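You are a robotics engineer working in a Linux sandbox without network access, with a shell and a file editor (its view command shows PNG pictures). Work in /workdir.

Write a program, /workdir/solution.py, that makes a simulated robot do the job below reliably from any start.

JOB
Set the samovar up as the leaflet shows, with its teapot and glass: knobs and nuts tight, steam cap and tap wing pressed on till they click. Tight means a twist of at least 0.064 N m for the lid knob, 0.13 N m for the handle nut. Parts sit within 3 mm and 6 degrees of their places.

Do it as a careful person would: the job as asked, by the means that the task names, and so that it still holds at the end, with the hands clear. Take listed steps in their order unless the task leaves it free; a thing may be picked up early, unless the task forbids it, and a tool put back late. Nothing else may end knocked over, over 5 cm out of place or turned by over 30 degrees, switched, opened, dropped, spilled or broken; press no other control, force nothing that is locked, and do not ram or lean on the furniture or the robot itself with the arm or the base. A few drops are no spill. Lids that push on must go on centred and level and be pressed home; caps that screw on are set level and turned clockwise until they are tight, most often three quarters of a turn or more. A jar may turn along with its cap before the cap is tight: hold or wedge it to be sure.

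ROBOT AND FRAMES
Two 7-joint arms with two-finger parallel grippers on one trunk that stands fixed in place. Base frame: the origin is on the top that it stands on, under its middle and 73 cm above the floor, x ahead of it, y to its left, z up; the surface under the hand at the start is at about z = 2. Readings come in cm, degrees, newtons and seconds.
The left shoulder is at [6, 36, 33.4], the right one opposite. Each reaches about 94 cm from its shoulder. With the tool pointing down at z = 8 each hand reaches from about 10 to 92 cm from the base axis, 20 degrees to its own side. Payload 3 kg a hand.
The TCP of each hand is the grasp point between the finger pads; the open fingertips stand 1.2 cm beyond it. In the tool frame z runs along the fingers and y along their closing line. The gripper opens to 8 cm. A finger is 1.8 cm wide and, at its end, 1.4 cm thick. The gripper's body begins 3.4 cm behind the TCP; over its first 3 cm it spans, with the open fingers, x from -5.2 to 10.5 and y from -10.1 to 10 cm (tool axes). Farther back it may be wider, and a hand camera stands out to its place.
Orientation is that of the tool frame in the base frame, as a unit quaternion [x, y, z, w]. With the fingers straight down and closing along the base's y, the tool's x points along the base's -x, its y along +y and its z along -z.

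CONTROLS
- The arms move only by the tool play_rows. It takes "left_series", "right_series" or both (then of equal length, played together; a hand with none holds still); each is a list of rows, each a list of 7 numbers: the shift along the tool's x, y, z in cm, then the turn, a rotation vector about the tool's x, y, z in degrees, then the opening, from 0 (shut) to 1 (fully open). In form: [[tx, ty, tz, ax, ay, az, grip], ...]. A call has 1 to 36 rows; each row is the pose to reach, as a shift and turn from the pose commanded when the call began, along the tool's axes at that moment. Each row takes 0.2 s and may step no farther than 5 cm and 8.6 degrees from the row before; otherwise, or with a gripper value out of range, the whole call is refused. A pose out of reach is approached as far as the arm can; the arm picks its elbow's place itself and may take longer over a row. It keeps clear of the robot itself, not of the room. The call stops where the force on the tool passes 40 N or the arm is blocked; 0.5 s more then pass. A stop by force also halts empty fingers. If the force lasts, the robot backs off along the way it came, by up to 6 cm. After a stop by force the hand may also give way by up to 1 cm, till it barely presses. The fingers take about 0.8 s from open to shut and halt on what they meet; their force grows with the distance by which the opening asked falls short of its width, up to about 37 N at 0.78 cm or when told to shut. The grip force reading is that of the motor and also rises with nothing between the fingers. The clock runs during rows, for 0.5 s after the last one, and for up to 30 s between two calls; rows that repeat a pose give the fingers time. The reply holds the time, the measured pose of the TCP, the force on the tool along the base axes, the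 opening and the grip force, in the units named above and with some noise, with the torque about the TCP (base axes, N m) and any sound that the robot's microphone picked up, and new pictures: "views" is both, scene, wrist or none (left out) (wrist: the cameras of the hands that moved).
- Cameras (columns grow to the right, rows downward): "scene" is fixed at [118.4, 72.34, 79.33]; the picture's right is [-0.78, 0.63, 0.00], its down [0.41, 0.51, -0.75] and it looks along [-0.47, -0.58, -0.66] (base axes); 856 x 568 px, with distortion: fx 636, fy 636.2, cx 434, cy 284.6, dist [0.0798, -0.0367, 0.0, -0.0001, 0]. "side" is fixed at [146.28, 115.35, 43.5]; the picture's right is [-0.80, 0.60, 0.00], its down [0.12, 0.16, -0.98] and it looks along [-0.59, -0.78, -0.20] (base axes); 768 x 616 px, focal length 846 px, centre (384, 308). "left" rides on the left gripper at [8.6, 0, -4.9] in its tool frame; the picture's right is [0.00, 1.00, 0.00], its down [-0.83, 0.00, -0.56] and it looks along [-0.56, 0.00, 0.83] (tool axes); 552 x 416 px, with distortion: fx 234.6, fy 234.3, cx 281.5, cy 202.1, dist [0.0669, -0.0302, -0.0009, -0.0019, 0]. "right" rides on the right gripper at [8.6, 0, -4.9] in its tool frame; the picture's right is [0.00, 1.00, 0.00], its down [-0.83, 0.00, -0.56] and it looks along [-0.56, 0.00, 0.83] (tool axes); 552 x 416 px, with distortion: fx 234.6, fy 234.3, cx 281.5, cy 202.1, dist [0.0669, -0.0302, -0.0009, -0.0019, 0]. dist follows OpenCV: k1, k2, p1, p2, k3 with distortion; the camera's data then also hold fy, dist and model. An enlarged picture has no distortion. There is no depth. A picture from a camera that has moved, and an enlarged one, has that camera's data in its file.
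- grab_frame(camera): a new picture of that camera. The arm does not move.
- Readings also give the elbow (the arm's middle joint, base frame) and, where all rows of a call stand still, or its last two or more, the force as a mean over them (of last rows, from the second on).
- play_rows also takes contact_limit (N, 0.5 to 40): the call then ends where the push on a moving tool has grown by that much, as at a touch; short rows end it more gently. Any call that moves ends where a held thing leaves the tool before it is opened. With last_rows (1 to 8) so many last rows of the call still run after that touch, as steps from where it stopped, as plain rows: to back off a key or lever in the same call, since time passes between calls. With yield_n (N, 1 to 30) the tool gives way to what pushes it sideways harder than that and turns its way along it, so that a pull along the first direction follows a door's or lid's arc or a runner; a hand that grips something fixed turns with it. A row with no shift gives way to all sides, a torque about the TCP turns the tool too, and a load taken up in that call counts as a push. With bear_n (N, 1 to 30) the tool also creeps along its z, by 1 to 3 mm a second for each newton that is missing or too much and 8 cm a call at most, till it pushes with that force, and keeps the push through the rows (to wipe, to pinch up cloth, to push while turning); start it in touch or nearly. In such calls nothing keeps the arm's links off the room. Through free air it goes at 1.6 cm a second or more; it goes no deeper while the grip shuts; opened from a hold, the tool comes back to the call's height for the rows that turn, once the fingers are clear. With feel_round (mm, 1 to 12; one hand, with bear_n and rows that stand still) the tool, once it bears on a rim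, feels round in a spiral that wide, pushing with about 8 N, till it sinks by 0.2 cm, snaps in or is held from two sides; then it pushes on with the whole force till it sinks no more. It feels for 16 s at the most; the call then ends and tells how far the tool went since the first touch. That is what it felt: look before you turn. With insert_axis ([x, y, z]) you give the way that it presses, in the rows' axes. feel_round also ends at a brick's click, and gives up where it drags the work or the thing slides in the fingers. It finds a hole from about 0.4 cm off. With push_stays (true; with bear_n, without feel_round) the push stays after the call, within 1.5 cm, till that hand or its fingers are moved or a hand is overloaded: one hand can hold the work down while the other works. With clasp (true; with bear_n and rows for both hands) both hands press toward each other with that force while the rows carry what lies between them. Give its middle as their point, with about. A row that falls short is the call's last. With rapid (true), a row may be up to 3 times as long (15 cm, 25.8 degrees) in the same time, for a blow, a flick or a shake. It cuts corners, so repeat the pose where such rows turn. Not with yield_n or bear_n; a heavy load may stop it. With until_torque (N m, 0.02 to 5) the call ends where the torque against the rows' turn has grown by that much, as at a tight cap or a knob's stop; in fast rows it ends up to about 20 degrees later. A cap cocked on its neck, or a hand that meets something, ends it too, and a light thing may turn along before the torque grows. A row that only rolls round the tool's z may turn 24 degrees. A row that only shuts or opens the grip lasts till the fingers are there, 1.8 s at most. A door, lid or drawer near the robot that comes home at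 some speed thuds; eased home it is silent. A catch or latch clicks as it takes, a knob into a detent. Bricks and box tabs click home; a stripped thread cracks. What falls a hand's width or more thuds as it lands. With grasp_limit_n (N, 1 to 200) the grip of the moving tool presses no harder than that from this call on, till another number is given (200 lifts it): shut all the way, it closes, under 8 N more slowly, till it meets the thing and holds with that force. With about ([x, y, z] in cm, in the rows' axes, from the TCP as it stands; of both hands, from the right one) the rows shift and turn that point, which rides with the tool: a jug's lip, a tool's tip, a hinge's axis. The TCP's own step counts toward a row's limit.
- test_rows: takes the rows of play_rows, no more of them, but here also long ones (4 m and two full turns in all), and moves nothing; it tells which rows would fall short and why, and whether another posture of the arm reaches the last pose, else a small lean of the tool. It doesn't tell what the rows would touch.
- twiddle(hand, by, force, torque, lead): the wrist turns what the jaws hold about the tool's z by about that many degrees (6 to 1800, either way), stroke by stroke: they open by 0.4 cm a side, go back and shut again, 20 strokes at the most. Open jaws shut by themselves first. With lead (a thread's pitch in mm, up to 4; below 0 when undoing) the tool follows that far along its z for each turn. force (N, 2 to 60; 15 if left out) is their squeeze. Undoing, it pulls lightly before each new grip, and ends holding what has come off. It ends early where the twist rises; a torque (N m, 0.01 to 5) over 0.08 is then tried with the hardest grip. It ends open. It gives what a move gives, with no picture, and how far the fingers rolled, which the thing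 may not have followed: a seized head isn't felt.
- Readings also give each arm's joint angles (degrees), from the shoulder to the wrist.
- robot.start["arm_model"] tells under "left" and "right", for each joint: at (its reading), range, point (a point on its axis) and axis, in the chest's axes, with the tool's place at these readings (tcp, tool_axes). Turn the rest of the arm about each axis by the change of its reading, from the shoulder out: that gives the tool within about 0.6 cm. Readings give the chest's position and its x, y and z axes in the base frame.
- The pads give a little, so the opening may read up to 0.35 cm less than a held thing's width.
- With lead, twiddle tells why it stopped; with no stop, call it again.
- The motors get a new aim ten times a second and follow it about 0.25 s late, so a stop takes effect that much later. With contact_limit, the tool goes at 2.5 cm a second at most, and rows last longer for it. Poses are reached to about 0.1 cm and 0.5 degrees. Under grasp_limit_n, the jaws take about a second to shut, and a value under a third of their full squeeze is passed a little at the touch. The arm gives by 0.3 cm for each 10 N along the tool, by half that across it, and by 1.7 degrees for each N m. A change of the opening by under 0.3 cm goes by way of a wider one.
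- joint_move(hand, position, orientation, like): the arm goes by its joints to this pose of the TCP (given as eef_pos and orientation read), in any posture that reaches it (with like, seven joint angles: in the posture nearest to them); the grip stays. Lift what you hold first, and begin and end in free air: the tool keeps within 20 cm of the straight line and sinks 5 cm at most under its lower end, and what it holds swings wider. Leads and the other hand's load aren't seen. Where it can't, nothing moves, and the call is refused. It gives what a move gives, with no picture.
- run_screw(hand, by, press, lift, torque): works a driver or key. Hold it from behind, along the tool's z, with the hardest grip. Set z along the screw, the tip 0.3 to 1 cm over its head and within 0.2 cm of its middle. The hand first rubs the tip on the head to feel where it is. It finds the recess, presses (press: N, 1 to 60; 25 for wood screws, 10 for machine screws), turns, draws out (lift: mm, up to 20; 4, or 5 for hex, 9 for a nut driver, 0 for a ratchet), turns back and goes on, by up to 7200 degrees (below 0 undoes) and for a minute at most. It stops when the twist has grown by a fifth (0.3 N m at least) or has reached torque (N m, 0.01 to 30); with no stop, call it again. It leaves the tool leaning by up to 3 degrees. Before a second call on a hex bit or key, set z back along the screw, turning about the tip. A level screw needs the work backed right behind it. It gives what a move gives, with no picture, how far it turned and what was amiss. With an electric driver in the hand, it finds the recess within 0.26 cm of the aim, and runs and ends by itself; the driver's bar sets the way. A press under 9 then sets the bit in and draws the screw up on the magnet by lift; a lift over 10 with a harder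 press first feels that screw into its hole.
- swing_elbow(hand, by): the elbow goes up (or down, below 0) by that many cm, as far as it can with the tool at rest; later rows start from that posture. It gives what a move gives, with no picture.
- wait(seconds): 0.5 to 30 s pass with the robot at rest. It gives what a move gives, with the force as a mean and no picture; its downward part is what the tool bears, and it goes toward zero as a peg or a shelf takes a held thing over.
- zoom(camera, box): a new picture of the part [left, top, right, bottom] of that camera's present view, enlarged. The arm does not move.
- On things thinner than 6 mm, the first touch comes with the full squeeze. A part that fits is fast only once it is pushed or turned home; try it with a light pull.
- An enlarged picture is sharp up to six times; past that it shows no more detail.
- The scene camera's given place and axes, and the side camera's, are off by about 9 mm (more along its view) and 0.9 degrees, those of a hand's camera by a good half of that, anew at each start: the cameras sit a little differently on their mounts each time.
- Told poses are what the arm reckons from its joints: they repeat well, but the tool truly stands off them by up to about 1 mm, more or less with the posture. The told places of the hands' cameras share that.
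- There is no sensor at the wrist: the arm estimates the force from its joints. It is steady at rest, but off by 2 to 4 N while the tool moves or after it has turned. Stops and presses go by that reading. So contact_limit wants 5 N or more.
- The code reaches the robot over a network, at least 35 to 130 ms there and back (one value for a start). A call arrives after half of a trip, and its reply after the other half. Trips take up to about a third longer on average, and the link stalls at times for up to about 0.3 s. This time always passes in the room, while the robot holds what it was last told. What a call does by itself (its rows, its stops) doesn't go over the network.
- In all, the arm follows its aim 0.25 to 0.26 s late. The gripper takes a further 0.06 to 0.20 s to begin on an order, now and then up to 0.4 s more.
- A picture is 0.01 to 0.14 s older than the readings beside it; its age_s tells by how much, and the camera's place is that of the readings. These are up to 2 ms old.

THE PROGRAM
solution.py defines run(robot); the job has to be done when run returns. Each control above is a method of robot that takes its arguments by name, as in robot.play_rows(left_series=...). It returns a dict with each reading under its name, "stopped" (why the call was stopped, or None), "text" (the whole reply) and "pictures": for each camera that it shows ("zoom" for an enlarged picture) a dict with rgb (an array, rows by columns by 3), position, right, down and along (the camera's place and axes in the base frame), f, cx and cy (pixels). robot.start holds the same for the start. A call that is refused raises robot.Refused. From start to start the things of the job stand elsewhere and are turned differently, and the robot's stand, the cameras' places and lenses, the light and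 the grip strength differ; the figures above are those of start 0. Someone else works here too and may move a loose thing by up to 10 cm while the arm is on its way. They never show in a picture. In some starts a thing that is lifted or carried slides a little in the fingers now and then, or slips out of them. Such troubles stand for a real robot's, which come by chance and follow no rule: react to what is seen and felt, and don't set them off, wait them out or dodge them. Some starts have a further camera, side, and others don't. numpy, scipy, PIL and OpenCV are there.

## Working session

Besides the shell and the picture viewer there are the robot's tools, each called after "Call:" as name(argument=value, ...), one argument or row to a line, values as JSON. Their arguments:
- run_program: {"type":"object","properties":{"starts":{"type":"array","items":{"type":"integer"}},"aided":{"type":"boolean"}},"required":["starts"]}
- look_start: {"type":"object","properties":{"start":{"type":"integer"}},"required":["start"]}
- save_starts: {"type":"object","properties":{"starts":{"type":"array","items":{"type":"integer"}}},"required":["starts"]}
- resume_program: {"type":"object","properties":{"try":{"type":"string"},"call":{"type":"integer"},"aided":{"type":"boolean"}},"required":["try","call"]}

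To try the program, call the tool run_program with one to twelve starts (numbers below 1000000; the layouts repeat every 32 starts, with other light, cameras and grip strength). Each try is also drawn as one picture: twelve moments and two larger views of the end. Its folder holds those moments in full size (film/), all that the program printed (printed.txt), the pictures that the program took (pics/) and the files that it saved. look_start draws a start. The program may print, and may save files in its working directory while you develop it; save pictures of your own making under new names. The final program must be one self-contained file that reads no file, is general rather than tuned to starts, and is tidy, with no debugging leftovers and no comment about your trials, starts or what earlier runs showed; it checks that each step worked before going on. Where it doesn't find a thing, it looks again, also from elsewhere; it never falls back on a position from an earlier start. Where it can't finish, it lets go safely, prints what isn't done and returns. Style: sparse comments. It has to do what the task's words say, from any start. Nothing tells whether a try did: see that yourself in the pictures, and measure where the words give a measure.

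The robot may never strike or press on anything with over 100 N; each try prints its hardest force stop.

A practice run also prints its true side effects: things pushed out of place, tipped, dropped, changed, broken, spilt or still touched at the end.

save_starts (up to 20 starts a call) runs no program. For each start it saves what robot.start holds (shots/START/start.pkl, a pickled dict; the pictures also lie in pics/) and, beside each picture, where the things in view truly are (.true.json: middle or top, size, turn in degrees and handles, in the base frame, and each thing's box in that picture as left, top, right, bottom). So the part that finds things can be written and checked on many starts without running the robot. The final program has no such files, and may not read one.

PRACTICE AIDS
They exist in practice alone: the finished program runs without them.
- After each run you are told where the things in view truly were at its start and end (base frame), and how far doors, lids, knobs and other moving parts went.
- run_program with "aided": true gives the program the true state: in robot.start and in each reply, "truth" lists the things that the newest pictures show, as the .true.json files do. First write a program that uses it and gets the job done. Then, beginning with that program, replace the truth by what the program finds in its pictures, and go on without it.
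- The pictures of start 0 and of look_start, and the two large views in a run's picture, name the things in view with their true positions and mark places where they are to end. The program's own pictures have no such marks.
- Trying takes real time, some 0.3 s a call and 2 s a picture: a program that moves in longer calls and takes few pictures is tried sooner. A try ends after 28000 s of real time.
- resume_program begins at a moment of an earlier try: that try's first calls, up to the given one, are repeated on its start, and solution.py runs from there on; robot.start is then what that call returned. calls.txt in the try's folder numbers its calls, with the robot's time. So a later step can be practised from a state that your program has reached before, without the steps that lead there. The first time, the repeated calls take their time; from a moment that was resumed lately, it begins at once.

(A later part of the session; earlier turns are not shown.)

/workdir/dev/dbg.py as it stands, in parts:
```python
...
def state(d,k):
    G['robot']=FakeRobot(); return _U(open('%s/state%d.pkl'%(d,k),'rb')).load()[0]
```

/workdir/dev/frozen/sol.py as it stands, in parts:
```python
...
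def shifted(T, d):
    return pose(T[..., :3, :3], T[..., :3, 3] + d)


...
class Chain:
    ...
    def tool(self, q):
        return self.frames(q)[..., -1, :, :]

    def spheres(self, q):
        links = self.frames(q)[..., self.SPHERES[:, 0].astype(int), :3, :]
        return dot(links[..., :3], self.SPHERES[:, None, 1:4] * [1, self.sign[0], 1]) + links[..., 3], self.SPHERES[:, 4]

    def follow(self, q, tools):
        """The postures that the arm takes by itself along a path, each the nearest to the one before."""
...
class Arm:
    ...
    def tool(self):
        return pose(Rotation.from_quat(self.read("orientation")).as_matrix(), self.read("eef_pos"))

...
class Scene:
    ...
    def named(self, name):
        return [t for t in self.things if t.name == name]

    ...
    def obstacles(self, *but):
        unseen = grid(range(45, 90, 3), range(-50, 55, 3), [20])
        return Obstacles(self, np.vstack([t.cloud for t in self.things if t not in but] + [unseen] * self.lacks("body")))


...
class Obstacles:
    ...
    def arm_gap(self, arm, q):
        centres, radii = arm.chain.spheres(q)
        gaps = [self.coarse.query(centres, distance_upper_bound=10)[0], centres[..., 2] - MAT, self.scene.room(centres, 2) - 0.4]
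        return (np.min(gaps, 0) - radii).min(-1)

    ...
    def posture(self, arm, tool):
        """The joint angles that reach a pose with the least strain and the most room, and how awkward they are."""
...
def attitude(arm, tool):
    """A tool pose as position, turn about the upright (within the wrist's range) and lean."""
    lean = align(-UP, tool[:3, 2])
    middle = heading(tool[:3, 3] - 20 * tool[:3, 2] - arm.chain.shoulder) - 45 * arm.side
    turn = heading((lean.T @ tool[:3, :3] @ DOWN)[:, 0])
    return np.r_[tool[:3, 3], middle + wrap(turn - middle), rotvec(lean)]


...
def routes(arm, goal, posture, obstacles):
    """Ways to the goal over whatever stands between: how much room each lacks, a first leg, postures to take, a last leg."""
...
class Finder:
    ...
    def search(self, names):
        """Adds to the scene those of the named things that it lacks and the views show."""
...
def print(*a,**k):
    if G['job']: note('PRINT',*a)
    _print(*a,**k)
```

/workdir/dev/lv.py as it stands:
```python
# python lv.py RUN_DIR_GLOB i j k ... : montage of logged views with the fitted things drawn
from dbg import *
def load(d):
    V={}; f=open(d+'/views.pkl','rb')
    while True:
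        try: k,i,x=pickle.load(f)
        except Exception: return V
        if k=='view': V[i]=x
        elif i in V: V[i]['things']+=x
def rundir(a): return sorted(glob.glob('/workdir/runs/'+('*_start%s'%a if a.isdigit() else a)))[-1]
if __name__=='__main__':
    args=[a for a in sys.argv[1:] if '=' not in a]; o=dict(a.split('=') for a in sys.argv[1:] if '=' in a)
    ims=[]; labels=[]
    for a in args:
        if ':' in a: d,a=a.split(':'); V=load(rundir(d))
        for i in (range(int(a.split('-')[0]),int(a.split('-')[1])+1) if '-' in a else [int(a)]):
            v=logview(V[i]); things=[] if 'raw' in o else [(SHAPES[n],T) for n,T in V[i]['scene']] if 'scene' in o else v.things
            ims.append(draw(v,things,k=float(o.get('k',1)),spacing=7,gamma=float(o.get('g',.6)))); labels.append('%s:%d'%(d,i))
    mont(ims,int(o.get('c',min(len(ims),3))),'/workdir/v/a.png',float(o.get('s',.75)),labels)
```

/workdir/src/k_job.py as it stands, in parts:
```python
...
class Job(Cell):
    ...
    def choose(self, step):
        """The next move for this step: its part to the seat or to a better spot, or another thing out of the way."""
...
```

```bash
cd /workdir; cat src/j_cell.py; cat src/g_scene.py
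```

```text
# ---------------------------------------------------------------- moving about and looking

WORKTOP = np.array([[42.0, -60.0], [94.0, 56.0]])


class Cell:
    """Both arms at the table."""

    def __init__(self, robot):
        self.arms = [Arm(robot, hand) for hand in HANDS]
        self.scene, self.sweeps, self.home = Scene(), 0, None

    @property
    def body(self):
        return self.scene.named("body")[0]

    def travel(self, arm, goal, work=None):
        """Takes the hand to the goal, and the arm into the posture that suits the work pose near it."""
        obstacles, work, step = self.scene.obstacles(arm.load), goal if work is None else work, 3.5 if arm.load else 4.8
        posture = arm.chain.follow(obstacles.posture(arm, work)[0], between(work, goal, np.linspace(0, 1, 4)))[-1]
        options = []
        for option in routes(arm, goal, posture, obstacles):
            options = sorted([*options, option], key=lambda o: o[0])
            if sum(o[0] <= 0 for o in options) > arm.balks:
                break
        lack, first, postures, last = options[arm.balks]
        if lack > 0: note("route fault", lack)  #DBG
        arm.balks = (arm.balks + 1) % 4
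        if len(first):
            arm.reach(*first, step=step, slack=1.0)
        for q in postures:
            arm.take_posture(q)
        arm.reach(*last, step=step / (1 + lack), slack=1.0)
        arm.balks = 0

    def park(self, arm):
        rest = pose(DOWN, (42, 7 + 49 * arm.side, 42))
        if norm(arm.tool[:3, 3] - rest[:3, 3]) > 2:
            self.travel(arm, rest)

    def go(self, arm, goal, work=None):
        self.park(self.arms[arm is self.arms[0]])
        self.travel(arm, goal, work)

    def station(self, eye, points):
        """Brings a hand's camera to the eye point, facing the points. Gives that arm, or None."""
        obstacles, options = self.scene.obstacles(), []
        for arm in self.arms:
            tools = []
            for turn, slant in itertools.product(range(0, 360, 15), (10, 18, 26, 34)):
                R = rot("z", turn) @ DOWN
                R = align(R @ rot("y", -slant) @ UP, unit(points - eye).mean(0)) @ R
                tools.append(pose(R, eye - R @ arm.mount[:3, 3]))
            for tool, q, strain in zip(tools, *arm.chain.solve(np.array(tools))):
                change = attitude(arm, tool) - attitude(arm, arm.tool)
                effort = strain + angle(tool[:3, 2], -UP) / 30 + abs(change[3]) / 400 + norm(change[:3]) / 150
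                options.append((effort - arm.side * eye[1] / 25 - 6 * arm.frames(tool, points).mean(), arm, tool, q))
        for cost, arm, tool, q in sorted(options, key=lambda o: o[0]):
            if np.isfinite(cost) and obstacles.headroom(arm, tool, 2) <= 0 and obstacles.leeway(arm, tool, q) > 2:
                with contextlib.suppress(Trouble):
                    self.go(arm, tool)
                    return arm
                break
        return None

    def sweep(self):
        """Views of the whole worktop, each patch from several sides, and from other places each time."""
        size = np.ptp(WORKTOP, axis=0) / [2, 4]
        square = grid([0, 0.5, 1], [0, 0.5, 1])
        patches = [np.c_[WORKTOP[0] + (cell + square) * size, np.full(9, TABLE + 1)] for cell in grid(range(2), range(4))]
        change = self.sweeps % 3
        eyes = [(42 + 5 * change, 15 - 5 * change, 47), (76 + 2 * change, 15 - 4 * change, 44), (76, 40 - 3 * change, 44), (42 + 6 * change, 40, 47)]
        views = []
        for side, (x, y, z) in itertools.product((-1, 1), eyes):
            near = [patch for patch in patches if abs(patch[:, 1].mean() - y * side) < 33]
            arm = self.station(np.array([x, y * side, z + 2 * change]), np.vstack(near))
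            views += [arm.view(patch) for patch in near if arm]
        self.sweeps += 1
        return views

    def circle(self, centre, radius):
        """Views of one patch from all round."""
        patch = centre * [1, 1, 0] + UP * MAT + radius * level(np.arange(0, 360, 45.0))
        views = []
        for bearing in (135, 45, -45, -135):
            eyes = (centre * [1, 1, 0] + out * level(bearing) - [back, 0, 0] + UP * (z + radius)
                    for out, back, z in ((13, 0, 24), (11, 3, 32), (8, 10, 26)))
            arm = next(filter(None, (self.station(eye, patch) for eye in eyes)), None)
            views += [arm.view(patch)] if arm else []
        return views

    def update(self, views, low, high):
        """Checks the loose things within bounds against the views and seeks the missing. Gives doubtful finds."""
        scene = self.scene
        doubted = [t for t in scene.things if t.loose and ((low < t.middle[:2]) & (t.middle[:2] < high)).all()]
        scene.things = [t for t in scene.things if t not in doubted]
        finder = Finder(scene, views, low, high)
        for names in BY_SIZE:
            kept = [t for t in doubted if t.name in names and (finder.weigh(t) if len(finder.showing(t)) > 1 else t).credit > 0.47]
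            scene.things += kept
            finder.cover(kept)
            finder.search(names)
        for thing in scene.things:
            if thing.loose:
                scene.settle(thing)
        dbg_scene(self, doubted)  #DBG
        return sorted(finder.hints, key=lambda t: -t.credit)

    def survey(self):
        """Finds everything on the table."""
        views, fixed = self.sweep(), Scene()
        fixed.things += find_mats(views)
        finder = Finder(fixed, views, *WORKTOP)
        bodies = finder.guesses("body", 0, finder.spots, 3) + [finder.weigh(copy.copy(t)) for t in self.scene.named("body")]
        fixed.things += sorted((t for t in bodies if t.credit > 0.33), key=lambda t: t.credit)[-1:]
        if len(fixed.things) < 3:
            raise Trouble("the samovar's body or a mat was not found")
        true_up(self.arms, views, fixed)
        if self.home is None:
            self.home = fixed.things[2].T
        else:
            self.scene.slide(fixed.things[2].T @ inv(self.body.T))
        self.scene.things = fixed.things + [t for t in self.scene.things if t.loose or t.fitted]
        self.scene.wall = wall = find_wall(views, fixed.things[0])
        for hint in self.update(views, (41, wall + 2), (94, wall + 120))[:5]:
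            if self.scene.lacks(hint.name):
                self.look_around(hint.middle, hint.shape.radius + 4)

    def look_around(self, centre, radius):
        self.update(self.circle(centre, radius), centre[:2] - radius, centre[:2] + radius)

    def in_sight(self, arm, tool, points, *but):
        """The share of the points that the camera would see from this pose of the hand."""
        eye, seen = apply(tool, arm.mount[:3, 3]), arm.frames(tool, points)
        for shape, T in self.scene.others(arm.load, *but) + ([(arm.load.shape, tool @ arm.hold)] if arm.load else []):
            seen &= ~shape.hides(apply(inv(T), points), apply(inv(T), eye))
        return seen.mean()

    def vantage(self, arm, hover, points, *but):
        """A pose near the hover pose that sees the points from another side, at best from straight above."""
        obstacles, eye, target = self.scene.obstacles(arm.load), apply(hover, arm.mount[:3, 3]), points.mean(0)
        over = (target - eye) * [1, 1, 0]
        best = (-np.inf, shifted(hover, 3 * UP))
        for shift in (over, 0.6 * over, *np.multiply.outer([7, 12], level(heading(over) + np.arange(0, 360, 60.0))).reshape(-1, 3)):
            tool = shifted(hover, shift)
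            tool = shifted(tool, UP * max(1.5, obstacles.headroom(arm, tool, 1.2)))
            q, strain = obstacles.posture(arm, tool)
            if np.isfinite(strain) and obstacles.leeway(arm, tool, q) > 1:
                ray = apply(tool, arm.mount[:3, 3]) - target
                merit = min(angle(ray, eye - target), 25) / 10 - angle(ray, UP) / 40 - norm(ray) / 12 - strain
                best = max(best, (merit + 5 * self.in_sight(arm, tool, points, *but), tool), key=lambda option: option[0])
        return best[1]

    def approach(self, arm, hover, work, points, *but):
        """Views of the points from the side and then from the hover pose, where the hand stays."""
        self.go(arm, self.vantage(arm, hover, points[::1 + len(points) // 24], *but))
        side = arm.view(points, 1.0)
        self.go(arm, hover, work)
        return [side, arm.view(points, 1.0)]
# ---------------------------------------------------------------- what stands where

TABLE, MAT, TABLE_EDGE = 2.0, 2.8, 90.0
CORNERS = grid([0, 1], [0, 1], [0, 1])


class Thing:
    def __init__(self, name, T):
        self.name, self.shape, self.T = name, SHAPES[name], T
        self.fitted, self.fast, self.screwed, self.credit = False, False, 0.0, 0.0

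    @property
    def middle(self):
        return apply(self.T, self.shape.middle)

    @property
    def cloud(self):
        return apply(self.T, self.shape.cloud)

    @property
    def tilt(self):
        return tilt(self.T)

    @property
    def loose(self):
        return not self.fitted and not isinstance(self.shape, Deck)

    def turn(self, R):
        self.T = pose(R @ self.T[:3, :3], self.middle - R @ self.T[:3, :3] @ self.shape.middle)


class Scene:
    def __init__(self):
        self.things, self.wall, self.mishaps = [], -55.0, []

    def named(self, name):
        return [t for t in self.things if t.name == name]

    def lacks(self, name):
        return 1 + (name in PAIRS) - len(self.named(name))

    def taken(self, thing):
        """Whether a known thing fills the room that this one would need."""
        P = thing.middle + 0.5 * (thing.cloud - thing.middle)
        return any(t.shape.wraps(apply(inv(t.T), P)).mean() > 0.2 for t in self.things)

    def ground(self, P):
        height = np.full(np.shape(P)[:-1], TABLE)
        for thing in self.things:
            if isinstance(thing.shape, Deck):
                height[thing.shape.covers(apply(inv(thing.T), P))] = TABLE + thing.shape.sheet.high
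        return height

    def room(self, P, margin=0.0):
        """How far points stay from the strip where the leaflet stands and, less the margin, from the wall and the window sill."""
        x, y, z = np.moveaxis(P, -1, 0)
        sill = np.max([75 - x, y - self.wall - 7, np.abs(z - 16.5) - 9], 0)
        leaflet = np.max([0.87 * (x - 43) + 0.5 * (z - TABLE), z - 28, 20 - x, -8 - y], 0)
        return np.min([y - self.wall - margin, sill - margin, leaflet], 0)

    def settle(self, thing, doubt=0.5):
        """Rests a measured pose on the ground."""
        floor = self.ground(thing.cloud[thing.shape.cloud[:, 2] < 0.05])
        if thing.name in REVERSIBLE and thing.tilt > 120:
            thing.turn(rot(thing.T[:3, 1], 180))
            return self.settle(thing, doubt)
        if thing.tilt < (2 + 15 / thing.shape.radius if np.ptp(floor) == 0 else 2.5):
            thing.turn(align(thing.T[:3, 2], UP))
        drop = (thing.cloud[:, 2] - self.ground(thing.cloud)).min()
        if abs(drop) < (doubt if thing.tilt < 0.1 else 0.15):
            thing.T = shifted(thing.T, -drop * UP)

    def drop(self, thing):
        """Gives a thing that was let go the pose it will most likely come to."""
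        cloud = thing.shape.cloud
        faces = ConvexHull(cloud - cloud.mean(0)).equations
        for _ in range(3):
            normals = faces[:, :3] @ thing.T[:3, :3].T
            thing.turn(align(normals[np.argmax(normals[:, 2] / faces[:, 3])], -UP))
        thing.T = shifted(thing.T, UP * (self.ground(thing.cloud) - thing.cloud[:, 2]).max())
        self.settle(thing)

    def free_spots(self, thing, near):
        """Places within easy reach that have level ground and the most room about them."""
        left, right = sorted(t.T[1, 3] for t in self.things if "mat" in t.name)
        spots = grid(np.arange(47, 78), np.arange(left - 10, right + 12), [0])
        heights = self.ground(spots[:, None] + (thing.shape.radius + 0.5 if thing.tilt > 30 else thing.shape.foot + 0.7) * level(np.arange(0, 360, 30.0)))
        spots[:, 2] = heights[:, 0]
        P = self.obstacles(thing).tops
        P = P[P[:, 2] > MAT + 0.1][::2]
        room = (norm(spots[:, None, :2] - P[:, :2]) - 0.3 * np.minimum(P[:, 2] - TABLE, 15)).min(1)
        merit = np.minimum(room, thing.shape.radius + 7) - norm(spots - near) / 20 - np.maximum(spots[:, 0] - 70, 0) / 3
        on_tray = SHAPES["body"].covers(apply(inv(self.named("body")[0].T), spots))
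        merit[(np.ptp(heights, axis=1) > 0) | on_tray | (room < thing.shape.high[1] - 0.5)] = -np.inf
        found = []
        while len(found) < 4 and np.isfinite(merit.max()):
            found.append(spots[merit.argmax()])
            merit[norm(spots - found[-1]) < 10] = -np.inf
        return found

    def slide(self, motion):
        """Moves the body with all that is fitted to it."""
        for thing in self.things:
            if thing.fitted or thing.name == "body":
                thing.T = motion @ thing.T

    def supposing(self, motion, *gone):
        scene = copy.copy(self)
        scene.things = [t if t.loose else copy.copy(t) for t in self.things if t not in gone]
        scene.slide(motion)
        return scene

    def others(self, *but):
        return [(t.shape, t.T) for t in self.things if t not in but]

    def obstacles(self, *but):
        unseen = grid(range(45, 90, 3), range(-50, 55, 3), [20])
        return Obstacles(self, np.vstack([t.cloud for t in self.things if t not in but] + [unseen] * self.lacks("body")))


def hand_boxes(gap, sweep=0.0, wider=0.0):
    """The hand as boxes in the tool's axes (low corners, high corners) while it backs off by sweep and opens wider."""
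    g, w = gap / 2, (gap + wider) / 2
    finger = [(0.9, g, w + 1.45, -0.65, 1.2), (1, g + 0.8, w + 2.1, -1.5, -0.65), (1, g + 1.15, w + 2.6, -3.4, -1.5)]
    boxes = [(-x, min(s * y0, s * y1), z0, x, max(s * y0, s * y1), z1) for x, y0, y1, z0, z1 in finger for s in (1, -1)]
    boxes += [(-2.1, -10.1, -5, 2.1, 10.1, -3.4), (-3, -10.1, -11, 3, 10.1, -5), (-5.2, -1.7, -8.1, 0, 1.7, -4.4),
              (7.6, -1.3, -8.3, 10.2, 1.3, -4.9), (0, -1.3, -10, 11, 1.3, -6), (-4.5, -4.5, -16, 4.5, 8.8, -11)]
    return np.array(boxes)[:, :3] - UP * sweep, np.array(boxes)[:, 3:]


def box_corners(T, boxes):
    low, high = boxes
    corners = (low[:, None] + CORNERS * (high - low)[:, None]).reshape(-1, 3)
    return corners @ T[..., :3, :3].swapaxes(-1, -2) + T[..., None, :3, 3]


def box_gap(P, boxes):
    low, high = boxes
    return norm(np.maximum(np.maximum(low - P[:, None], P[:, None] - high), 0)).min(initial=5.0)


class Obstacles:
    def __init__(self, scene, points):
        self.scene, self.points, self.tree = scene, points, cKDTree(points)
        order = np.argsort(-points[:, 2])
        self.tops = points[order[np.unique(np.round(points[order, :2] / 0.5) @ [1000, 1], return_index=True)[1]]]
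        self.coarse = cKDTree(points[order[np.unique(np.round(points[order] / 1.2) @ [1e6, 1000, 1], return_index=True)[1]]])

    def above_ground(self, T, boxes):
        P = box_corners(T, boxes)
        return (P[..., 2] - self.scene.ground(P)).min(-1)

    def room(self, T, boxes):
        return self.scene.room(box_corners(T, boxes)).min(-1)

    def hand_gap(self, tool, boxes):
        P = apply(inv(tool), self.points[self.tree.query_ball_point(apply(tool, [2, 0, -8]), 19)])
        return min(box_gap(P[((P > boxes[0].min(0) - 1.5) & (P < boxes[1].max(0) + 1.5)).all(1)], boxes), self.room(tool, boxes))

    def arm_gap(self, arm, q):
        centres, radii = arm.chain.spheres(q)
        gaps = [self.coarse.query(centres, distance_upper_bound=10)[0], centres[..., 2] - MAT, self.scene.room(centres, 2) - 0.4]
        return (np.min(gaps, 0) - radii).min(-1)

    def leeway(self, arm, tool, q):
        return np.minimum(self.arm_gap(arm, q), self.room(tool, hand_boxes(8)))

    def posture(self, arm, tool):
        """The joint angles that reach a pose with the least strain and the most room, and how awkward they are."""
        q, cost = (a[0] for a in arm.chain.postures(tool[None], 2.0))
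        for some in ([cost.argmin()], np.argsort(cost)[:40]):
            room = self.arm_gap(arm, q[some])
            if room[0] > 4 or np.isinf(cost.min()):
                break
        cost = cost[some] + np.where(room > 0.6, 3 / np.clip(room, 0.6, 4) - 0.75, np.inf)
        return q[some][cost.argmin()], cost.min()

    def rise(self, T, boxes, margin):
        """How far boxes at T must go up to pass over everything."""
        corners = box_corners(T, boxes)[:, :2]
        P = self.tops[((self.tops[:, :2] > corners.min(0) - 2 * margin) & (self.tops[:, :2] < corners.max(0) + 2 * margin)).all(1)]
        P, down = apply(inv(T), P)[:, None], -T[2, :3] + 1e-9
        t0, t1 = (boxes[0] - margin - P) / down, (boxes[1] + margin - P) / down
        enter, leave = np.minimum(t0, t1).max(-1), np.maximum(t0, t1).min(-1)
        return leave[enter < leave].max(initial=margin - self.above_ground(T, boxes))

    def headroom(self, arm, tool, margin):
        """How far the hand and its load must go up from this pose to pass over everything."""
        rise = self.rise(tool, hand_boxes(max(arm.gap, arm.opening)), margin)
        if arm.load:
            rise = max(rise, self.rise(tool @ arm.hold, np.swapaxes(arm.load.shape.boxes, 0, 1), margin))
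        return rise
```

```bash
cd /workdir; cat src/d_kin.py; cat src/f_arm.py; sed -n '/^719/,/^724/p' runs/035_start50/calls.txt | cut -c1-300; cat dev/r5.py
```

```text
# ---------------------------------------------------------------- arm kinematics

class Chain:
    """One arm's kinematics. The left arm is the right arm's mirror image."""
    UPPER, FORE, CRANK, WRIST, TOOL = 31.6, 38.4, 8.25, 8.8, 20.7
    # Spheres that fill the arm: link, centre in the link's frame, radius.
    SPHERES = np.array([
        (0, 0, 0, 13, 5.7), (0, 0, 0, 19, 5.7), (0, 1.5, 1, 24, 5.7), (0, 5.2, 4, 27.6, 5.7), (1, 0, 6.5, 0, 5.7), (1, 0, 0, 0, 5.7),
        (1, 0, -6.5, 0, 5.7), (1, -5, -2.5, 5, 5.7), (1, -8.25, 0, 11, 5.7), (1, -8.25, 0, 17, 5.7), (2, 0, 4, -15, 5),
        (2, 0, 3, -8, 4.5), (2, 0, 8, -7, 4.8), (2, 0, 8, 0, 5.4), (3, 0, 0, 0, 5.6), (3, -8.8, 0, -4, 4.8), (3, -8.8, 0, 2, 4.8),
        (3, -8.8, 0, 6, 4.8)])

    def __init__(self, hand, start):
        model = start["arm_model"][hand]
        self.limits = np.array(model["range"], float)
        self.shoulder = np.array(start["chest position"]) + model["point"][0]
        self.sign = np.array([1.0] * 7 if hand == "right" else [-1, 1, -1, 1, -1, 1, -1])

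    def frames(self, q):
        """Poses of the upper arm, the elbow, the forearm, the wrist and the tool."""
        R = [rot(axis, turn) for axis, turn in zip("zyzyzyz", np.moveaxis(q * self.sign, -1, 0))]
        links = [pose(R[0] @ R[1] @ R[2], self.shoulder)]
        for turn, offset in zip(R[3:], ([self.CRANK, 0, self.UPPER], [-self.CRANK, 0, self.FORE], 0 * UP, [-self.WRIST, 0, self.TOOL])):
            links.append(links[-1] @ pose(turn, offset))
        return np.stack(links, -3)

    def tool(self, q):
        return self.frames(q)[..., -1, :, :]

    def spheres(self, q):
        links = self.frames(q)[..., self.SPHERES[:, 0].astype(int), :3, :]
        return dot(links[..., :3], self.SPHERES[:, None, 1:4] * [1, self.sign[0], 1]) + links[..., 3], self.SPHERES[:, 4]

    def follow(self, q, tools):
        """The postures that the arm takes by itself along a path, each the nearest to the one before."""
        path = []
        for tool in np.repeat(tools, 2, 0):
            misses = inv(tool) @ self.tool(q + np.eye(8, 7, -1))
            misses = np.c_[misses[:, :3, 3], rotvec(misses[:, :3, :3]) / 3]
            J = misses[1:] - misses[0]
            q = np.clip(q - J @ np.linalg.solve(J.T @ J + 0.001 * np.eye(6), misses[0]), *self.limits.T)
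            path.append(q)
        return np.array(path[1::2])

    def postures(self, T, step):
        """Elbow-up joint angles for poses T at each step of the last joint, and how awkward each is."""
        rolls = np.arange(*self.limits[6], step)
        R6 = T[:, None, :3, :3] @ rot("z", -rolls * self.sign[6])
        tool, pitch = R6[..., 2], R6[..., 1]
        line = T[:, None, :3, 3] - self.TOOL * tool + self.WRIST * R6[..., 0] - self.shoulder
        d, u = norm(line), unit(line)
        a, b = np.hypot(self.UPPER, self.CRANK), np.hypot(self.FORE, self.CRANK)
        at_wrist = np.arccos(np.clip((b * b + d * d - a * a) / (2 * b * d), -1, 1)) + np.arctan(self.CRANK / self.FORE)
        at_root = np.arccos(np.clip((a * a + d * d - b * b) / (2 * a * d), -1, 1)) + np.arctan(self.CRANK / self.UPPER)
        n = pitch - dot(u, pitch)[..., None] * u
        c = dot(u, pitch) / np.tan(at_wrist) / np.maximum(norm(n), 1e-6)
        m = np.cross(u, unit(n))
        m *= np.where(m[..., 2:] < 0, -1, 1)
        w = np.clip(c, -1, 1)[..., None] * unit(n) + np.sqrt(np.clip(1 - c * c, 0, 1))[..., None] * m
        fore = np.cos(at_wrist)[..., None] * u - np.sin(at_wrist)[..., None] * w
        upper = np.cos(at_root)[..., None] * u + np.sin(at_root)[..., None] * w
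        hinge = np.cross(w, u)
        lean = np.where(dot(upper[..., :2], u[..., :2]) < 0, -1, 1)
        swing = np.arctan2(lean * upper[..., 1], lean * upper[..., 0])

        def between(v0, v1, about):
            return np.arctan2(dot(np.cross(v0, v1), about), dot(v0, v1))

        q = np.degrees(np.stack([swing, lean * np.arccos(np.clip(upper[..., 2], -1, 1)),
                                 between(level(np.degrees(swing) + 90), hinge, upper), at_wrist + at_root,
                                 between(hinge, pitch, fore), between(fore, tool, pitch), 0 * d], -1)) * self.sign
        q[..., 6] = rolls
        room = np.minimum(q - self.limits[:, 0], self.limits[:, 1] - q).min(-1)
        cost = (hinge[..., 2] / 0.5) ** 2 + (q[..., 2] / 120) ** 2 + (q[..., 4] / 90) ** 2 + np.maximum(1 - room / 20, 0)
        cost += np.maximum(1.4 + d - a - b, 0) ** 2
        return q, np.where((d < a + b - 0.15) & (np.abs(c) <= 1) & (room > 4), cost, np.inf)

    def solve(self, T):
        """The most natural posture for each pose, and its cost (infinite where out of reach)."""
        single = T.ndim == 2
        q, cost = self.postures(T.reshape(-1, 4, 4), 0.5 if single else 3.0)
        best = (np.arange(len(q)), cost.argmin(1))
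        return (q[best][0], cost[best][0]) if single else (q[best], cost[best])
# ---------------------------------------------------------------- one arm with its hand and camera

class Trouble(Exception):
    """A step did not work out."""


class Moved(Trouble):
    """The samovar no longer stands where it was measured."""


SETBACKS = (Trouble, ValueError, IndexError, cv2.error)


class Arm:
    def __init__(self, robot, hand):
        self.robot, self.hand, self.readings = robot, hand, dict(robot.start)
        self.chain = Chain(hand, robot.start)
        self.side = 1 if hand == "left" else -1
        self.lens = robot.start["pictures"][hand]
        self.mount = inv(self.tool) @ told_camera(self.lens)
        self.opening = self.gap
        self.load, self.hold, self.balks = None, None, 0

    def read(self, name):
        return np.array(self.readings[f"{self.hand}_{name}"], float)

    @property
    def tool(self):
        return pose(Rotation.from_quat(self.read("orientation")).as_matrix(), self.read("eef_pos"))

    @property
    def gap(self):
        return float(self.read("finger_gap"))

    @property
    def joints(self):
        return self.read("joint angles")

    @property
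    def force(self):
        return self.read("wrist_force")

    def call(self, control, **arguments):
        try:
            reply = getattr(self.robot, control)(**arguments)
        except self.robot.Refused as refusal:
            raise Trouble(f"{control} was refused: {refusal}")
        self.readings.update(reply)
        if self.load and self.load.name in CLICKING and any(sound in str(reply.get("heard")) for sound in ("snap", "click")):
            self.load.fast = True
        dbg_call(self, control, arguments, reply)  #DBG
        return reply

    def play(self, poses, **options):
        """Goes through the poses, a row each."""
        origin = self.tool
        for first in range(0, len(poses), 36):
            chunk = np.array(poses[first:first + 36])
            steps = inv(origin) @ chunk
            rows = np.c_[steps[:, :3, 3], rotvec(steps[:, :3, :3]), np.full(len(chunk), np.clip(self.opening / 8, 0, 1))]
            reply = self.call("play_rows", **{f"{self.hand}_series": rows.round(4).tolist()}, **options)
            origin = chunk[-1]
            if self.load and self.opening == 0 and (self.gap < 0.1 or "left the tool" in str(reply["stopped"])):
                self.lose(chunk[max(self.nearest(chunk) - 4, 0)])
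            if reply["stopped"]:
                break
        return reply

    def nearest(self, poses):
        return np.abs(poses - self.tool).sum((1, 2)).argmin()

    def lose(self, tool):
        """Notes that the load has most likely fallen from this pose."""
        thing, self.load = self.load, None
        thing.T, thing.credit = tool @ self.hold, 0.0
        thing.T[2, 3] = MAT
        raise Trouble(f"the {thing.name} slipped out of the fingers")

    def move(self, *goals, step=3.0, **options):
        rows = paced([self.tool, *goals], step)
        return self.play([*rows, rows[-1]], **options)

    def reach(self, *goals, step=3.0, slack=0.4):
        """Moves through free air, and makes sure of arriving."""
        trail = np.array([self.tool, *paced([self.tool, *goals], 1.5)])
        for path in (goals, goals[-1:]):
            stop = self.move(*path, step=step)["stopped"]
            if stop:
                break
            miss = inv(goals[-1]) @ self.tool
            if norm(miss[:3, 3]) < slack and norm(rotvec(miss[:3, :3])) < 4 * slack:
                return
            note("short", vec(miss), self.read("joint angles"))  #DBG
        self.move(*trail[self.nearest(trail)::-1][:8], step=1.5)
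        raise Trouble(f"the {self.hand} arm was held up")

    def take_posture(self, q):
        tool = self.chain.tool(q)
        self.call("joint_move", hand=self.hand, position=tool[:3, 3].tolist(), like=q.tolist(),
                  orientation=Rotation.from_matrix(tool[:3, :3]).as_quat().tolist())

    def jaws(self, opening, squeeze=200):
        self.opening = opening
        return self.play([self.tool], grasp_limit_n=squeeze)

    def stroke(self, turn, goal):
        """Turns what stands between the jaws, opens them and rolls back to the goal."""
        step = inv(self.tool) @ goal
        legs = [(0, turn, 0)] * bool(turn) + [(turn, heading(step[:3, 0]), self.opening / 8)]
        rows = np.array([(0, 0, 0, 0, 0, roll, grip) for a, b, grip in legs for roll in (*np.linspace(a, b, 2 + int(abs(b - a) / 23.5)), b)])
        rows[-1, :6] = *step[:3, 3], *rotvec(step[:3, :3])
        self.call("play_rows", **{f"{self.hand}_series": rows.round(4).tolist()})

    def frames(self, tool, points):
        """Which of the points the camera has in its picture, above the fingers."""
        x, y, z = apply(inv(tool @ self.mount), points).T
        return (np.abs(x) < 1.05 * z) & (y > -0.8 * z) & (y < 0.3 * z)

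    def picture(self, points, margin):
        """An enlarged picture that frames the points."""
        lens, size = self.lens, np.array(self.lens["rgb"].shape[1::-1], float)
        points = (np.reshape(points, (-1, 1, 3)) + margin * np.r_[np.eye(3), -np.eye(3)]).reshape(-1, 3)
        rays = apply(inv(self.tool @ self.mount), points)
        rays = np.clip(rays[:, :2] / np.maximum(rays[:, 2:], 0.1), -1.2, 1.2)
        bulge = np.polyval([*lens["dist"][1::-1], 1], dot(rays, rays))
        uv = np.clip(rays * bulge[:, None] * lens["f"] + [lens["cx"], lens["cy"]], 0, size)
        half = size / 2 * np.clip(((np.ptp(uv, axis=0) + 8) / size).max(), 1 / 6, 1)
        middle = np.clip((uv.min(0) + uv.max(0)) / 2, half, size - half)
        if half[0] > 0.45 * size[0]:
            return self.call("grab_frame", camera=self.hand)["pictures"][self.hand]
        return self.call("zoom", camera=self.hand, box=np.r_[middle - half, middle + half].round(2).tolist())["pictures"]["zoom"]

    def view(self, points, margin=0.5):
        view = View(self.picture(points, margin), self.tool @ self.mount)
        view.arm, view.tool, view.fingers = self, self.tool, fingers(self.tool, self.gap)
        view.fingers += [(self.load.shape, self.tool @ self.hold)] if self.load else []
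        dbg_view(view)  #DBG
        return view

    def calibrate(self):
        """Finds how the camera sits on its mount from how it sees the fingers."""
        support = 0.0
        for opening, spread in ((8.0, 1.1), (8.0, 0.3), (3.0, 0.0)):
            if abs(self.gap - opening) > 0.1:
                self.jaws(opening)
            pair = fingers(np.eye(4), self.gap)
            clouds = [apply(self.tool @ place, FINGER.cloud) for _, place in pair]
            pictures = [self.picture(clouds, 9)] if spread > 1 else [self.picture(cloud, 0.2 + spread) for cloud in clouds]
            views = [View(picture, self.mount) for picture in pictures]
            starts = pose(p=np.unique(spread * grid(*[[-1, 0, 1]] * 3), axis=0))
            seen, _ = best_of(fit(pair, T, views, freedom(0.1 + spread / 3), 0.2 + spread * 0.7, rounds=2) for T in starts)
            seen, support = fit(pair, seen, views, freedom(0.15, 0.5), 0.3)
            self.mount = inv(seen) @ self.mount
        return support > 0.42


def between(a, b, t):
    turn = Rotation.from_rotvec(np.multiply.outer(t, rotvec(a[:3, :3].T @ b[:3, :3])), degrees=True)
    return pose(a[:3, :3] @ turn.as_matrix(), a[:3, 3] + np.multiply.outer(t, b[:3, 3] - a[:3, 3]))


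def paced(poses, step, turn=8.2):
    """Rows along a chain of poses that start and end gently."""
    poses = np.array(poses)
    legs = inv(poses[:-1]) @ poses[1:]
    lengths = np.maximum(norm(legs[:, :3, 3]) / step, norm(rotvec(legs[:, :3, :3])) / turn) + 1e-6
    ends = np.cumsum(lengths)
    weights = np.r_[0.5, np.ones(int(ends[-1])), 0.5]
    marks = np.cumsum(weights) / weights.sum() * ends[-1]
    legs = np.minimum(np.searchsorted(ends, marks), len(ends) - 1)
    return [between(poses[i], poses[i + 1], 1 - (ends[i] - s) / lengths[i]) for i, s in zip(legs, marks)]


def backed(tool, distance):
    return tool @ pose(p=(0, 0, -distance))
719 1341.9 s play_rows
720 1344.4 s play_rows
721 1347.0 s play_rows
722 1348.8 s play_rows
723 1351.9 s play_rows
724 1353.1 s joint_move
from r1 import *
def upto(J,k):
    for step in STEPS[:k]:
        t=[t for t in J.scene.named(step.name) if t.loose][0]; t.T=J.seat(step)@pose(rot('z',step.facings[0])); t.fitted=True
if __name__=='__main__':
  for s,k in((18,9),(18,10),(22,9),(22,10)):
    J=job_of(s); upto(J,k); step=STEPS[k]; t=J.scene.named(step.name)[0]; P=Planner(J.scene,J.arms,t); t0=time.time()
    a=J.direct_plan(step)(P); t1=time.time(); b=P.aside(t.T)
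    print(s,step.name,t.middle.round(1),'seat',a and (round(a.cost,1),a.grasp.pitch),'%.1fs'%(t1-t0),'pick',b and (round(b.cost,1),b.grasp.pitch),'%.1fs'%(time.time()-t1))
```

```bash
cd /workdir/dev; python lv.py 50:107 108 109 110 c=2 s=.6 2>&1 | tail -3
```

```text
(no output)
```

View /workdir/v/a.png

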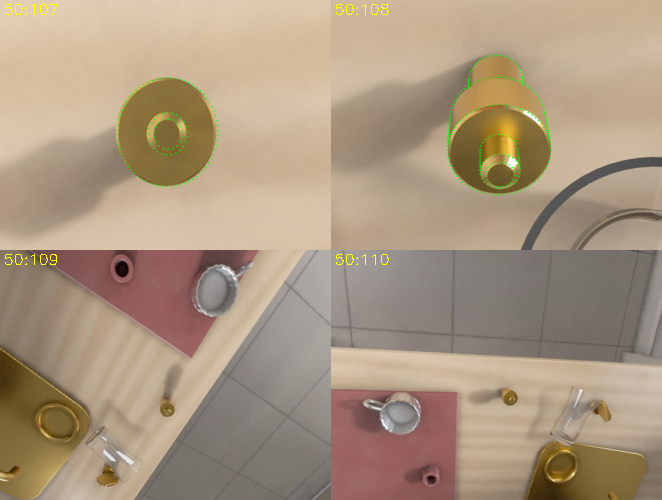

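```bash
cd /workdir/dev; cat r1.py | head -40; sed -n '/^42[0-9] /,/^43[6] /p' ../runs/035_start50/joints.txt | cut -c1-120; dev/lc 50 428 436 2>/dev/null | cut -c1-200; ./lc 50 425 436 | cut -c1-220
```

```text
from p1 import *
import builtins; print=builtins.print
def tscene(s):
    if glob.glob('scene%d.pkl'%s) or glob.glob('/workdir/runs/*_start%d/state0.pkl'%s): return job_of(s)
    r=FakeRobot(); r.start=start(s); J=Job(r); S=J.scene; S.things=scene_of(0).things[:2]
    for q in truth(s):
        n=NAMES[q['name']]; R=rot('z',q['yaw']-90*(n in('body','lid'))); c=np.array(q['centre'])-R@[5*(n=='body')+1.05*(n=='holder'),0,0]
        S.things.append(Thing(n,pose(R,(c[0],c[1],2)))); 
        if n!='body': S.things[-1].T[2,3]=S.ground(S.things[-1].cloud).max()
    S.wall=-66; return J
if __name__=='__main__':
  for s in map(int,sys.argv[1:]):
    J=tscene(s); b=J.body; O=Obstacles(J.scene,b.cloud); out=[]
    for t in J.scene.things:
        if not t.loose or t.middle[0]<76 or abs(t.middle[1]-b.T[1,3])>22: continue
        res=[]
        for offs in ([0],[-1.5,1.5],[-2.8,2.8]):
            best=(-9,)
            for a in J.arms:
                P=grid(range(0,360,5),np.arange(-75,76,5),offs); w,h,d=HOLDS[t.name][0]; c=apply(t.T,UP*h)
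                T=pose(rot('z',P[:,0])@DOWN@rot('y',P[:,1]),c)@pose(p=np.c_[0*P[:,2],P[:,2]*(w<3.5),0*P[:,2]-d[-1]]); ok=O.above_ground(T,hand_boxes(3))>0; T=T[ok]; P=P[ok]
                q,cost=a.chain.postures(T,2.); i,j=np.nonzero(np.isfinite(cost))
                if len(i):
                    g=O.arm_gap(a,q[i,j]); k=g.argmax(); best=max(best,(round(g[k],1),a.hand[0],int(P[i[k],1])))
            res.append('%s'%' '.join(map(str,best)))
            if best[0]>3: break
        if len(res)>1: out.append('%s(%.1f,%.1f) %s'%(t.name,*t.middle[:2],' | '.join(res)))
    print(s,'body',b.T[:2,3].round(1),int(heading(b.T[:3,0])),'; '.join(out),flush=True)
420 -1 808.8 47.1 54.1 2.5 47.0 -2.4 79.1 -66.4 26.4 -13.51 45.31 -1.3 1.1 -0.6 2.65
421 -1 810.3 47.1 54.1 2.5 47.0 -2.4 79.1 -66.4 26.4 -13.51 45.31 -1.5 1.0 -0.6 2.65
422 -1 815.7 47.1 54.1 2.5 47.0 -2.4 79.1 -66.4 26.4 -13.51 45.31 -1.6 0.9 -0.5 2.65
423 -1 817.1 37.9 55.6 22.3 46.9 -19.0 80.2 -61.1 28.01 -14.91 45.0 -1.4 0.8 0.1 2.65
424 -1 821.3 -7.7 -35.0 -1.5 139.1 -0.7 76.3 -8.8 -5.31 -34.7 64.0 -0.2 1.0 -1.5 2.65
425 1 827.3 -0.1 42.8 15.8 90.6 -18.2 37.1 -165.8 33.3 33.8 51.19 -1.6 1.5 0.1 3.28
426 1 828.5 12.5 41.1 1.0 91.3 -2.1 35.4 -175.0 32.3 30.0 51.78 -1.0 1.0 1.2 3.28
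427 1 829.7 12.3 43.9 1.2 90.4 -2.8 34.1 -175.1 33.2 29.9 50.52 -1.6 2.0 1.2 3.28
428 1 829.7 12.3 43.9 1.2 90.4 -2.8 34.1 -175.1 33.2 29.9 50.52 -1.6 2.0 1.2 3.28
429 1 831.3 11.6 58.9 2.1 65.1 -3.1 44.1 -175.8 36.6 29.4 42.71 -0.4 1.6 0.2 3.28
430 1 831.3 11.6 58.9 2.1 65.1 -3.1 44.1 -175.8 36.6 29.4 42.71 -0.4 1.6 0.2 3.28
431 1 832.9 11.7 59.6 2.1 64.3 -3.0 44.1 -175.3 36.68 29.39 42.3 -0.9 2.2 4.3 3.28
432 1 834.4 11.4 60.5 2.5 63.0 -3.1 44.1 -175.2 36.89 29.39 41.82 1.2 -0.5 -0.2 3.28
433 1 835.7 11.2 60.8 2.7 62.4 -3.2 44.3 -175.2 36.89 29.51 41.61 0.4 -1.2 3.5 3.28
434 1 837.0 11.2 61.0 2.8 62.2 -3.6 44.6 -175.0 36.88 29.5 41.5 1.5 0.1 3.3 3.28
435 1 838.0 11.3 61.0 2.7 62.1 -3.7 45.1 -174.9 36.89 29.4 41.5 2.3 0.4 2.8 4.17
436 1 839.7 11.1 57.8 2.9 65.0 -3.9 45.4 -174.7 36.49 29.61 43.31 -1.7 0.5 0.2 4.17
430|831 measure spindle [-0.04 -0.05 -0.05 0 0 0] at [85.63 17.80 1.95] tilt 0.26 sup [0.72 0.67] [200, 193, 28] v107,108
434|837 PRINT the fingers were held up on their way to the spindle; looking again
```

```bash
cd /workdir/dev; python - <<'EOF' 2>&1 | cut -c1-200
from r5 import *
J=state('/workdir/runs/035_start50',16)
a=[a for a in J.arms if a.hand=='right'][0]
print('wall',J.scene.wall, a.chain.limits.tolist())
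O=J.scene.obstacles(J.scene.named('glass')[0])
for q in ([59.4,21.5,-33.2,156.8,-9.9,-11.1,40.9],[74.3,-22.1,-49.1,151.8,-16.3,52.4,40.2]):
    q=np.array(q); T=a.chain.tool(q); print(T[:3,3].round(1), attitude(a,T).round(0), 'gap',O.arm_gap(a,q))
    c,r=a.chain.spheres(q); print((c[:,1]-r-J.scene.wall).round(1))
# replay
q0=np.array([59.4,21.5,-33.2,156.8,-9.9,-11.1,40.9]); T0=a.chain.tool(q0)
a.readings['right_joint angles']=q0; a.readings['right_eef_pos']=T0[:3,3]; a.readings['right_orientation']=Rotation.from_matrix(T0[:3,:3]).as_quat(); a.readings['right_finger_gap']=4.29; a.opening=0
T1=a.chain.tool(np.array([74.3,-22.1,-49.1,151.8,-16.3,52.4,40.2]))
p=J.choose(STEPS[16]); print(p.cost,p.goal[:3,3],p.grasp.pitch)
g=p.thing; a.load=g; a.hold=inv(p.grasp.tool)
goal=shifted(p.goal,2*UP)@p.grasp.tool
post=O.posture(a,goal)[0]; print(post.round(0), attitude(a,goal).round(0))
for lack,first,ps,last in routes(a,goal,post,O):
    tools=np.array(list(first)+list(last)); q=a.chain.follow(q0,tools)
    print(round(lack,2),len(first),len(ps),len(last),tools[:,0,3].min().round(1),tools[:,2,3].max().round(1),'mingap',O.arm_gap(a,q).min().round(1), q[O.arm_gap(a,q).argmin()].round(0))
EOF
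```

```text
wall -55.95 [[-164.0, 164.0], [-99.0, 99.0], [-164.0, 164.0], [6.0, 174.0], [-164.0, 164.0], [-33.0, 179.0], [-209.0, 119.0]]
[ 45.8 -18.6   5.9] [ 46. -19.   6.  -1.  -1. -18.   0.] gap 3.7154093198835296
[18.4 20.3 23.3 28.5 33.1 27.5 21.8 27.  30.  29.1 32.  30.8 34.2 32.7 26.3 32.8 32.7 32.7]
[ 39.4 -18.4  21.7] [ 39. -18.  22.  -1.  -1.   9.   0.] gap -1.9883935426037582
[ 9.6  7.4  7.   9.6 11.5  5.9  0.4  7.1 12.8 15.8 22.7 26.  30.  32.9 26.5 33.  32.9 32.9]
7.930199004943748 [ 48.376 -18.057   2.182] 67.5
[ 16.  40.   0.  98.  14. 101.  11.] [ 48. -18.  11.   0.   0.  61.   0.]
0.06 6 2 14 45.8 20.4 mingap 1.8 [ 67.   6. -42. 155.  -4.  12.  31.]
0.28 8 3 7 45.8 20.4 mingap 1.8 [ 67.   6. -42. 155.  -4.  12.  31.]
1.8 6 6 5 45.8 18.6 mingap -0.0 [-29.  43.  52. 102.  -8. 103.  39.]
1.79 0 0 20 38.8 20.4 mingap -0.1 [ 63.   2. -36. 155.   8.  31.  21.]
0.07 6 2 14 45.8 20.4 mingap 1.8 [ 67.   6. -42. 155.  -4.  12.  31.]
0.28 8 3 7 45.8 20.4 mingap 1.8 [ 67.   6. -42. 155.  -4.  12.  31.]
1.8 6 6 5 45.8 18.6 mingap -0.0 [-29.  43.  52. 102.  -8. 103.  39.]
2.01 15 3 5 29.0 12.1 mingap 1.6 [ 91. -10. -62. 161.   5.  47.  27.]
1.93 8 3 7 34.7 11.9 mingap -2.7 [ 40. -26. -34. 151.   7.  35.  21.]
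5.03 6 5 5 45.8 11.5 mingap -6.1 [-105.  -99.   93.   96.   61.  160.  -63.]
0.36 7 3 13 34.9 18.8 mingap -0.9 [ 78. -20. -52. 156. -10.  53.  37.]
0.28 8 3 7 38.5 14.1 mingap 3.1 [ 70.   6. -43. 161.  -9.   6.  37.]
5.03 6 5 5 45.8 11.5 mingap -6.1 [-105.  -99.   93.   96.   61.  160.  -63.]
1.21 0 0 20 45.8 11.3 mingap 0.8 [ 30.  11.  -6. 149.   1.  20.  24.]
0.0 0 0 20 38.8 24.7 mingap -0.5 [ 68. -20. -43. 152. -13.  51.  38.]
0.0 0 0 20 45.8 11.8 mingap 2.0 [ 40.  14. -17. 150.  -7.   8.  32.]
7.03 6 5 14 45.8 26.3 mingap 1.1 [ 147.    7. -120.  155.    2.   20.   26.]
1.0 8 7 7 45.8 26.3 mingap 1.1 [ 147.    7. -120.  155.    2.   20.   26.]
0.1 6 6 5 45.8 23.3 mingap 3.0 [ 164.  -47. -145.   99.   -2.   99.   27.]
```

```bash
cd /workdir; python - <<'EOF'
import glob,re,collections,numpy as np
D=collections.defaultdict(list)
for f in sorted(glob.glob('runs/03[015]_start*/log.txt')):
    for l in open(f):
        m=re.search(r'VERIFY (\w+) \[(.*)\]',l)
        if m: D[m[1]].append([float(x) for x in m[2].split()])
for k,v in D.items():
    v=np.array(v); print(k.ljust(9),len(v),'lat',np.percentile(v[:,0],[50,90,100]).round(2),'z',np.percentile(v[:,1],[0,50,100]).round(2),'ang',np.percentile(v[:,2],[50,90,100]).round(1))
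EOF
grep -h "PRINT" runs/03[015]_start*/log.txt | sed 's/^[0-9|]* PRINT //' | cut -c1-70 | sort | uniq -c | sort -rn; grep -h "route fault" runs/03[015]_start*/log.txt | wc -l;  grep -h "route fault" runs/03[015]_start*/log.txt | awk '{print $4}' | sort -n | tail -12 | tr '\n' ' '
```

```text
tube      18 lat [0.06 0.07 0.09] z [-0.11  0.    0.06] ang [0. 0. 0.]
lid       18 lat [0.05 0.08 0.11] z [-0.05  0.01  0.04] ang [0.2 0.9 4. ]
cap       20 lat [0.04 0.19 0.33] z [0.   0.11 0.2 ] ang [0. 0. 0.]
knob      43 lat [0.17 0.3  0.38] z [0.01 0.09 0.14] ang [0. 0. 0.]
grip      31 lat [0.05 0.07 0.1 ] z [-0.08  0.03  0.09] ang [0. 0. 0.]
nut       30 lat [0.06 0.09 0.17] z [-0.03  0.02  0.14] ang [0. 0. 0.]
spindle   15 lat [0.05 0.07 0.11] z [-0.09 -0.02  0.08] ang [0. 0. 0.]
wing      15 lat [0.04 0.07 0.1 ] z [-0.08  0.01  0.11] ang [0.6 1.1 1.5]
crown     15 lat [0.06 0.07 0.07] z [-0.03  0.01  0.05] ang [0. 0. 0.]
teapot    15 lat [0.06 0.08 0.08] z [-0.05  0.01  0.06] ang [0.5 1.2 2.9]
strainer  15 lat [0.06 0.09 0.15] z [-0.02  0.02  0.08] ang [0. 0. 0.]
potlid    15 lat [0.06 0.09 0.11] z [-0.02  0.03  0.11] ang [0. 0. 0.]
holder    15 lat [0.05 0.11 0.13] z [-0.02  0.02  0.06] ang [0.6 1.7 2. ]
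glass     15 lat [0.07 0.13 0.19] z [-0.4   0.02  0.06] ang [0. 0. 0.]
      9 the right arm was held up; looking again
      9 the grip is in the way; looking again
      5 the glass is not where it was; looking again
      4 the knob is not where it was; looking again
      3 the glass was not found; looking again
      2 the knob is caught; looking again
      2 the grip slipped out of the fingers; looking again
      2 the grip is not where it was; looking again
      1 the wing slipped out of the fingers; looking again
      1 the potlid has shifted in the fingers; looking again
      1 the lid is not where it was; looking again
      1 the knob slipped out of the fingers; looking again
      1 the holder slipped out of the fingers; looking again
      1 the glass slipped out of the fingers; looking again
      1 the glass is not seen on the holder; looking again
      1 the fingers were held up on their way to the spindle; looking again
      1 the crown slipped out of the fingers; looking again
      1 no hand can get the glass to its place; looking again
      1 Stopped: debug limit. Not done: knob, knob, grip, grip, nut, nut, spin
      1 Stopped: debug limit. Not done: knob, grip, grip, nut, nut, spindle, w
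      1 Stopped: debug limit. Not done: grip, nut, nut, spindle, wing, crown, 
      1 Stopped: debug limit. Not done: glass.
      1 Not done: taking the right hand clear.
0
```

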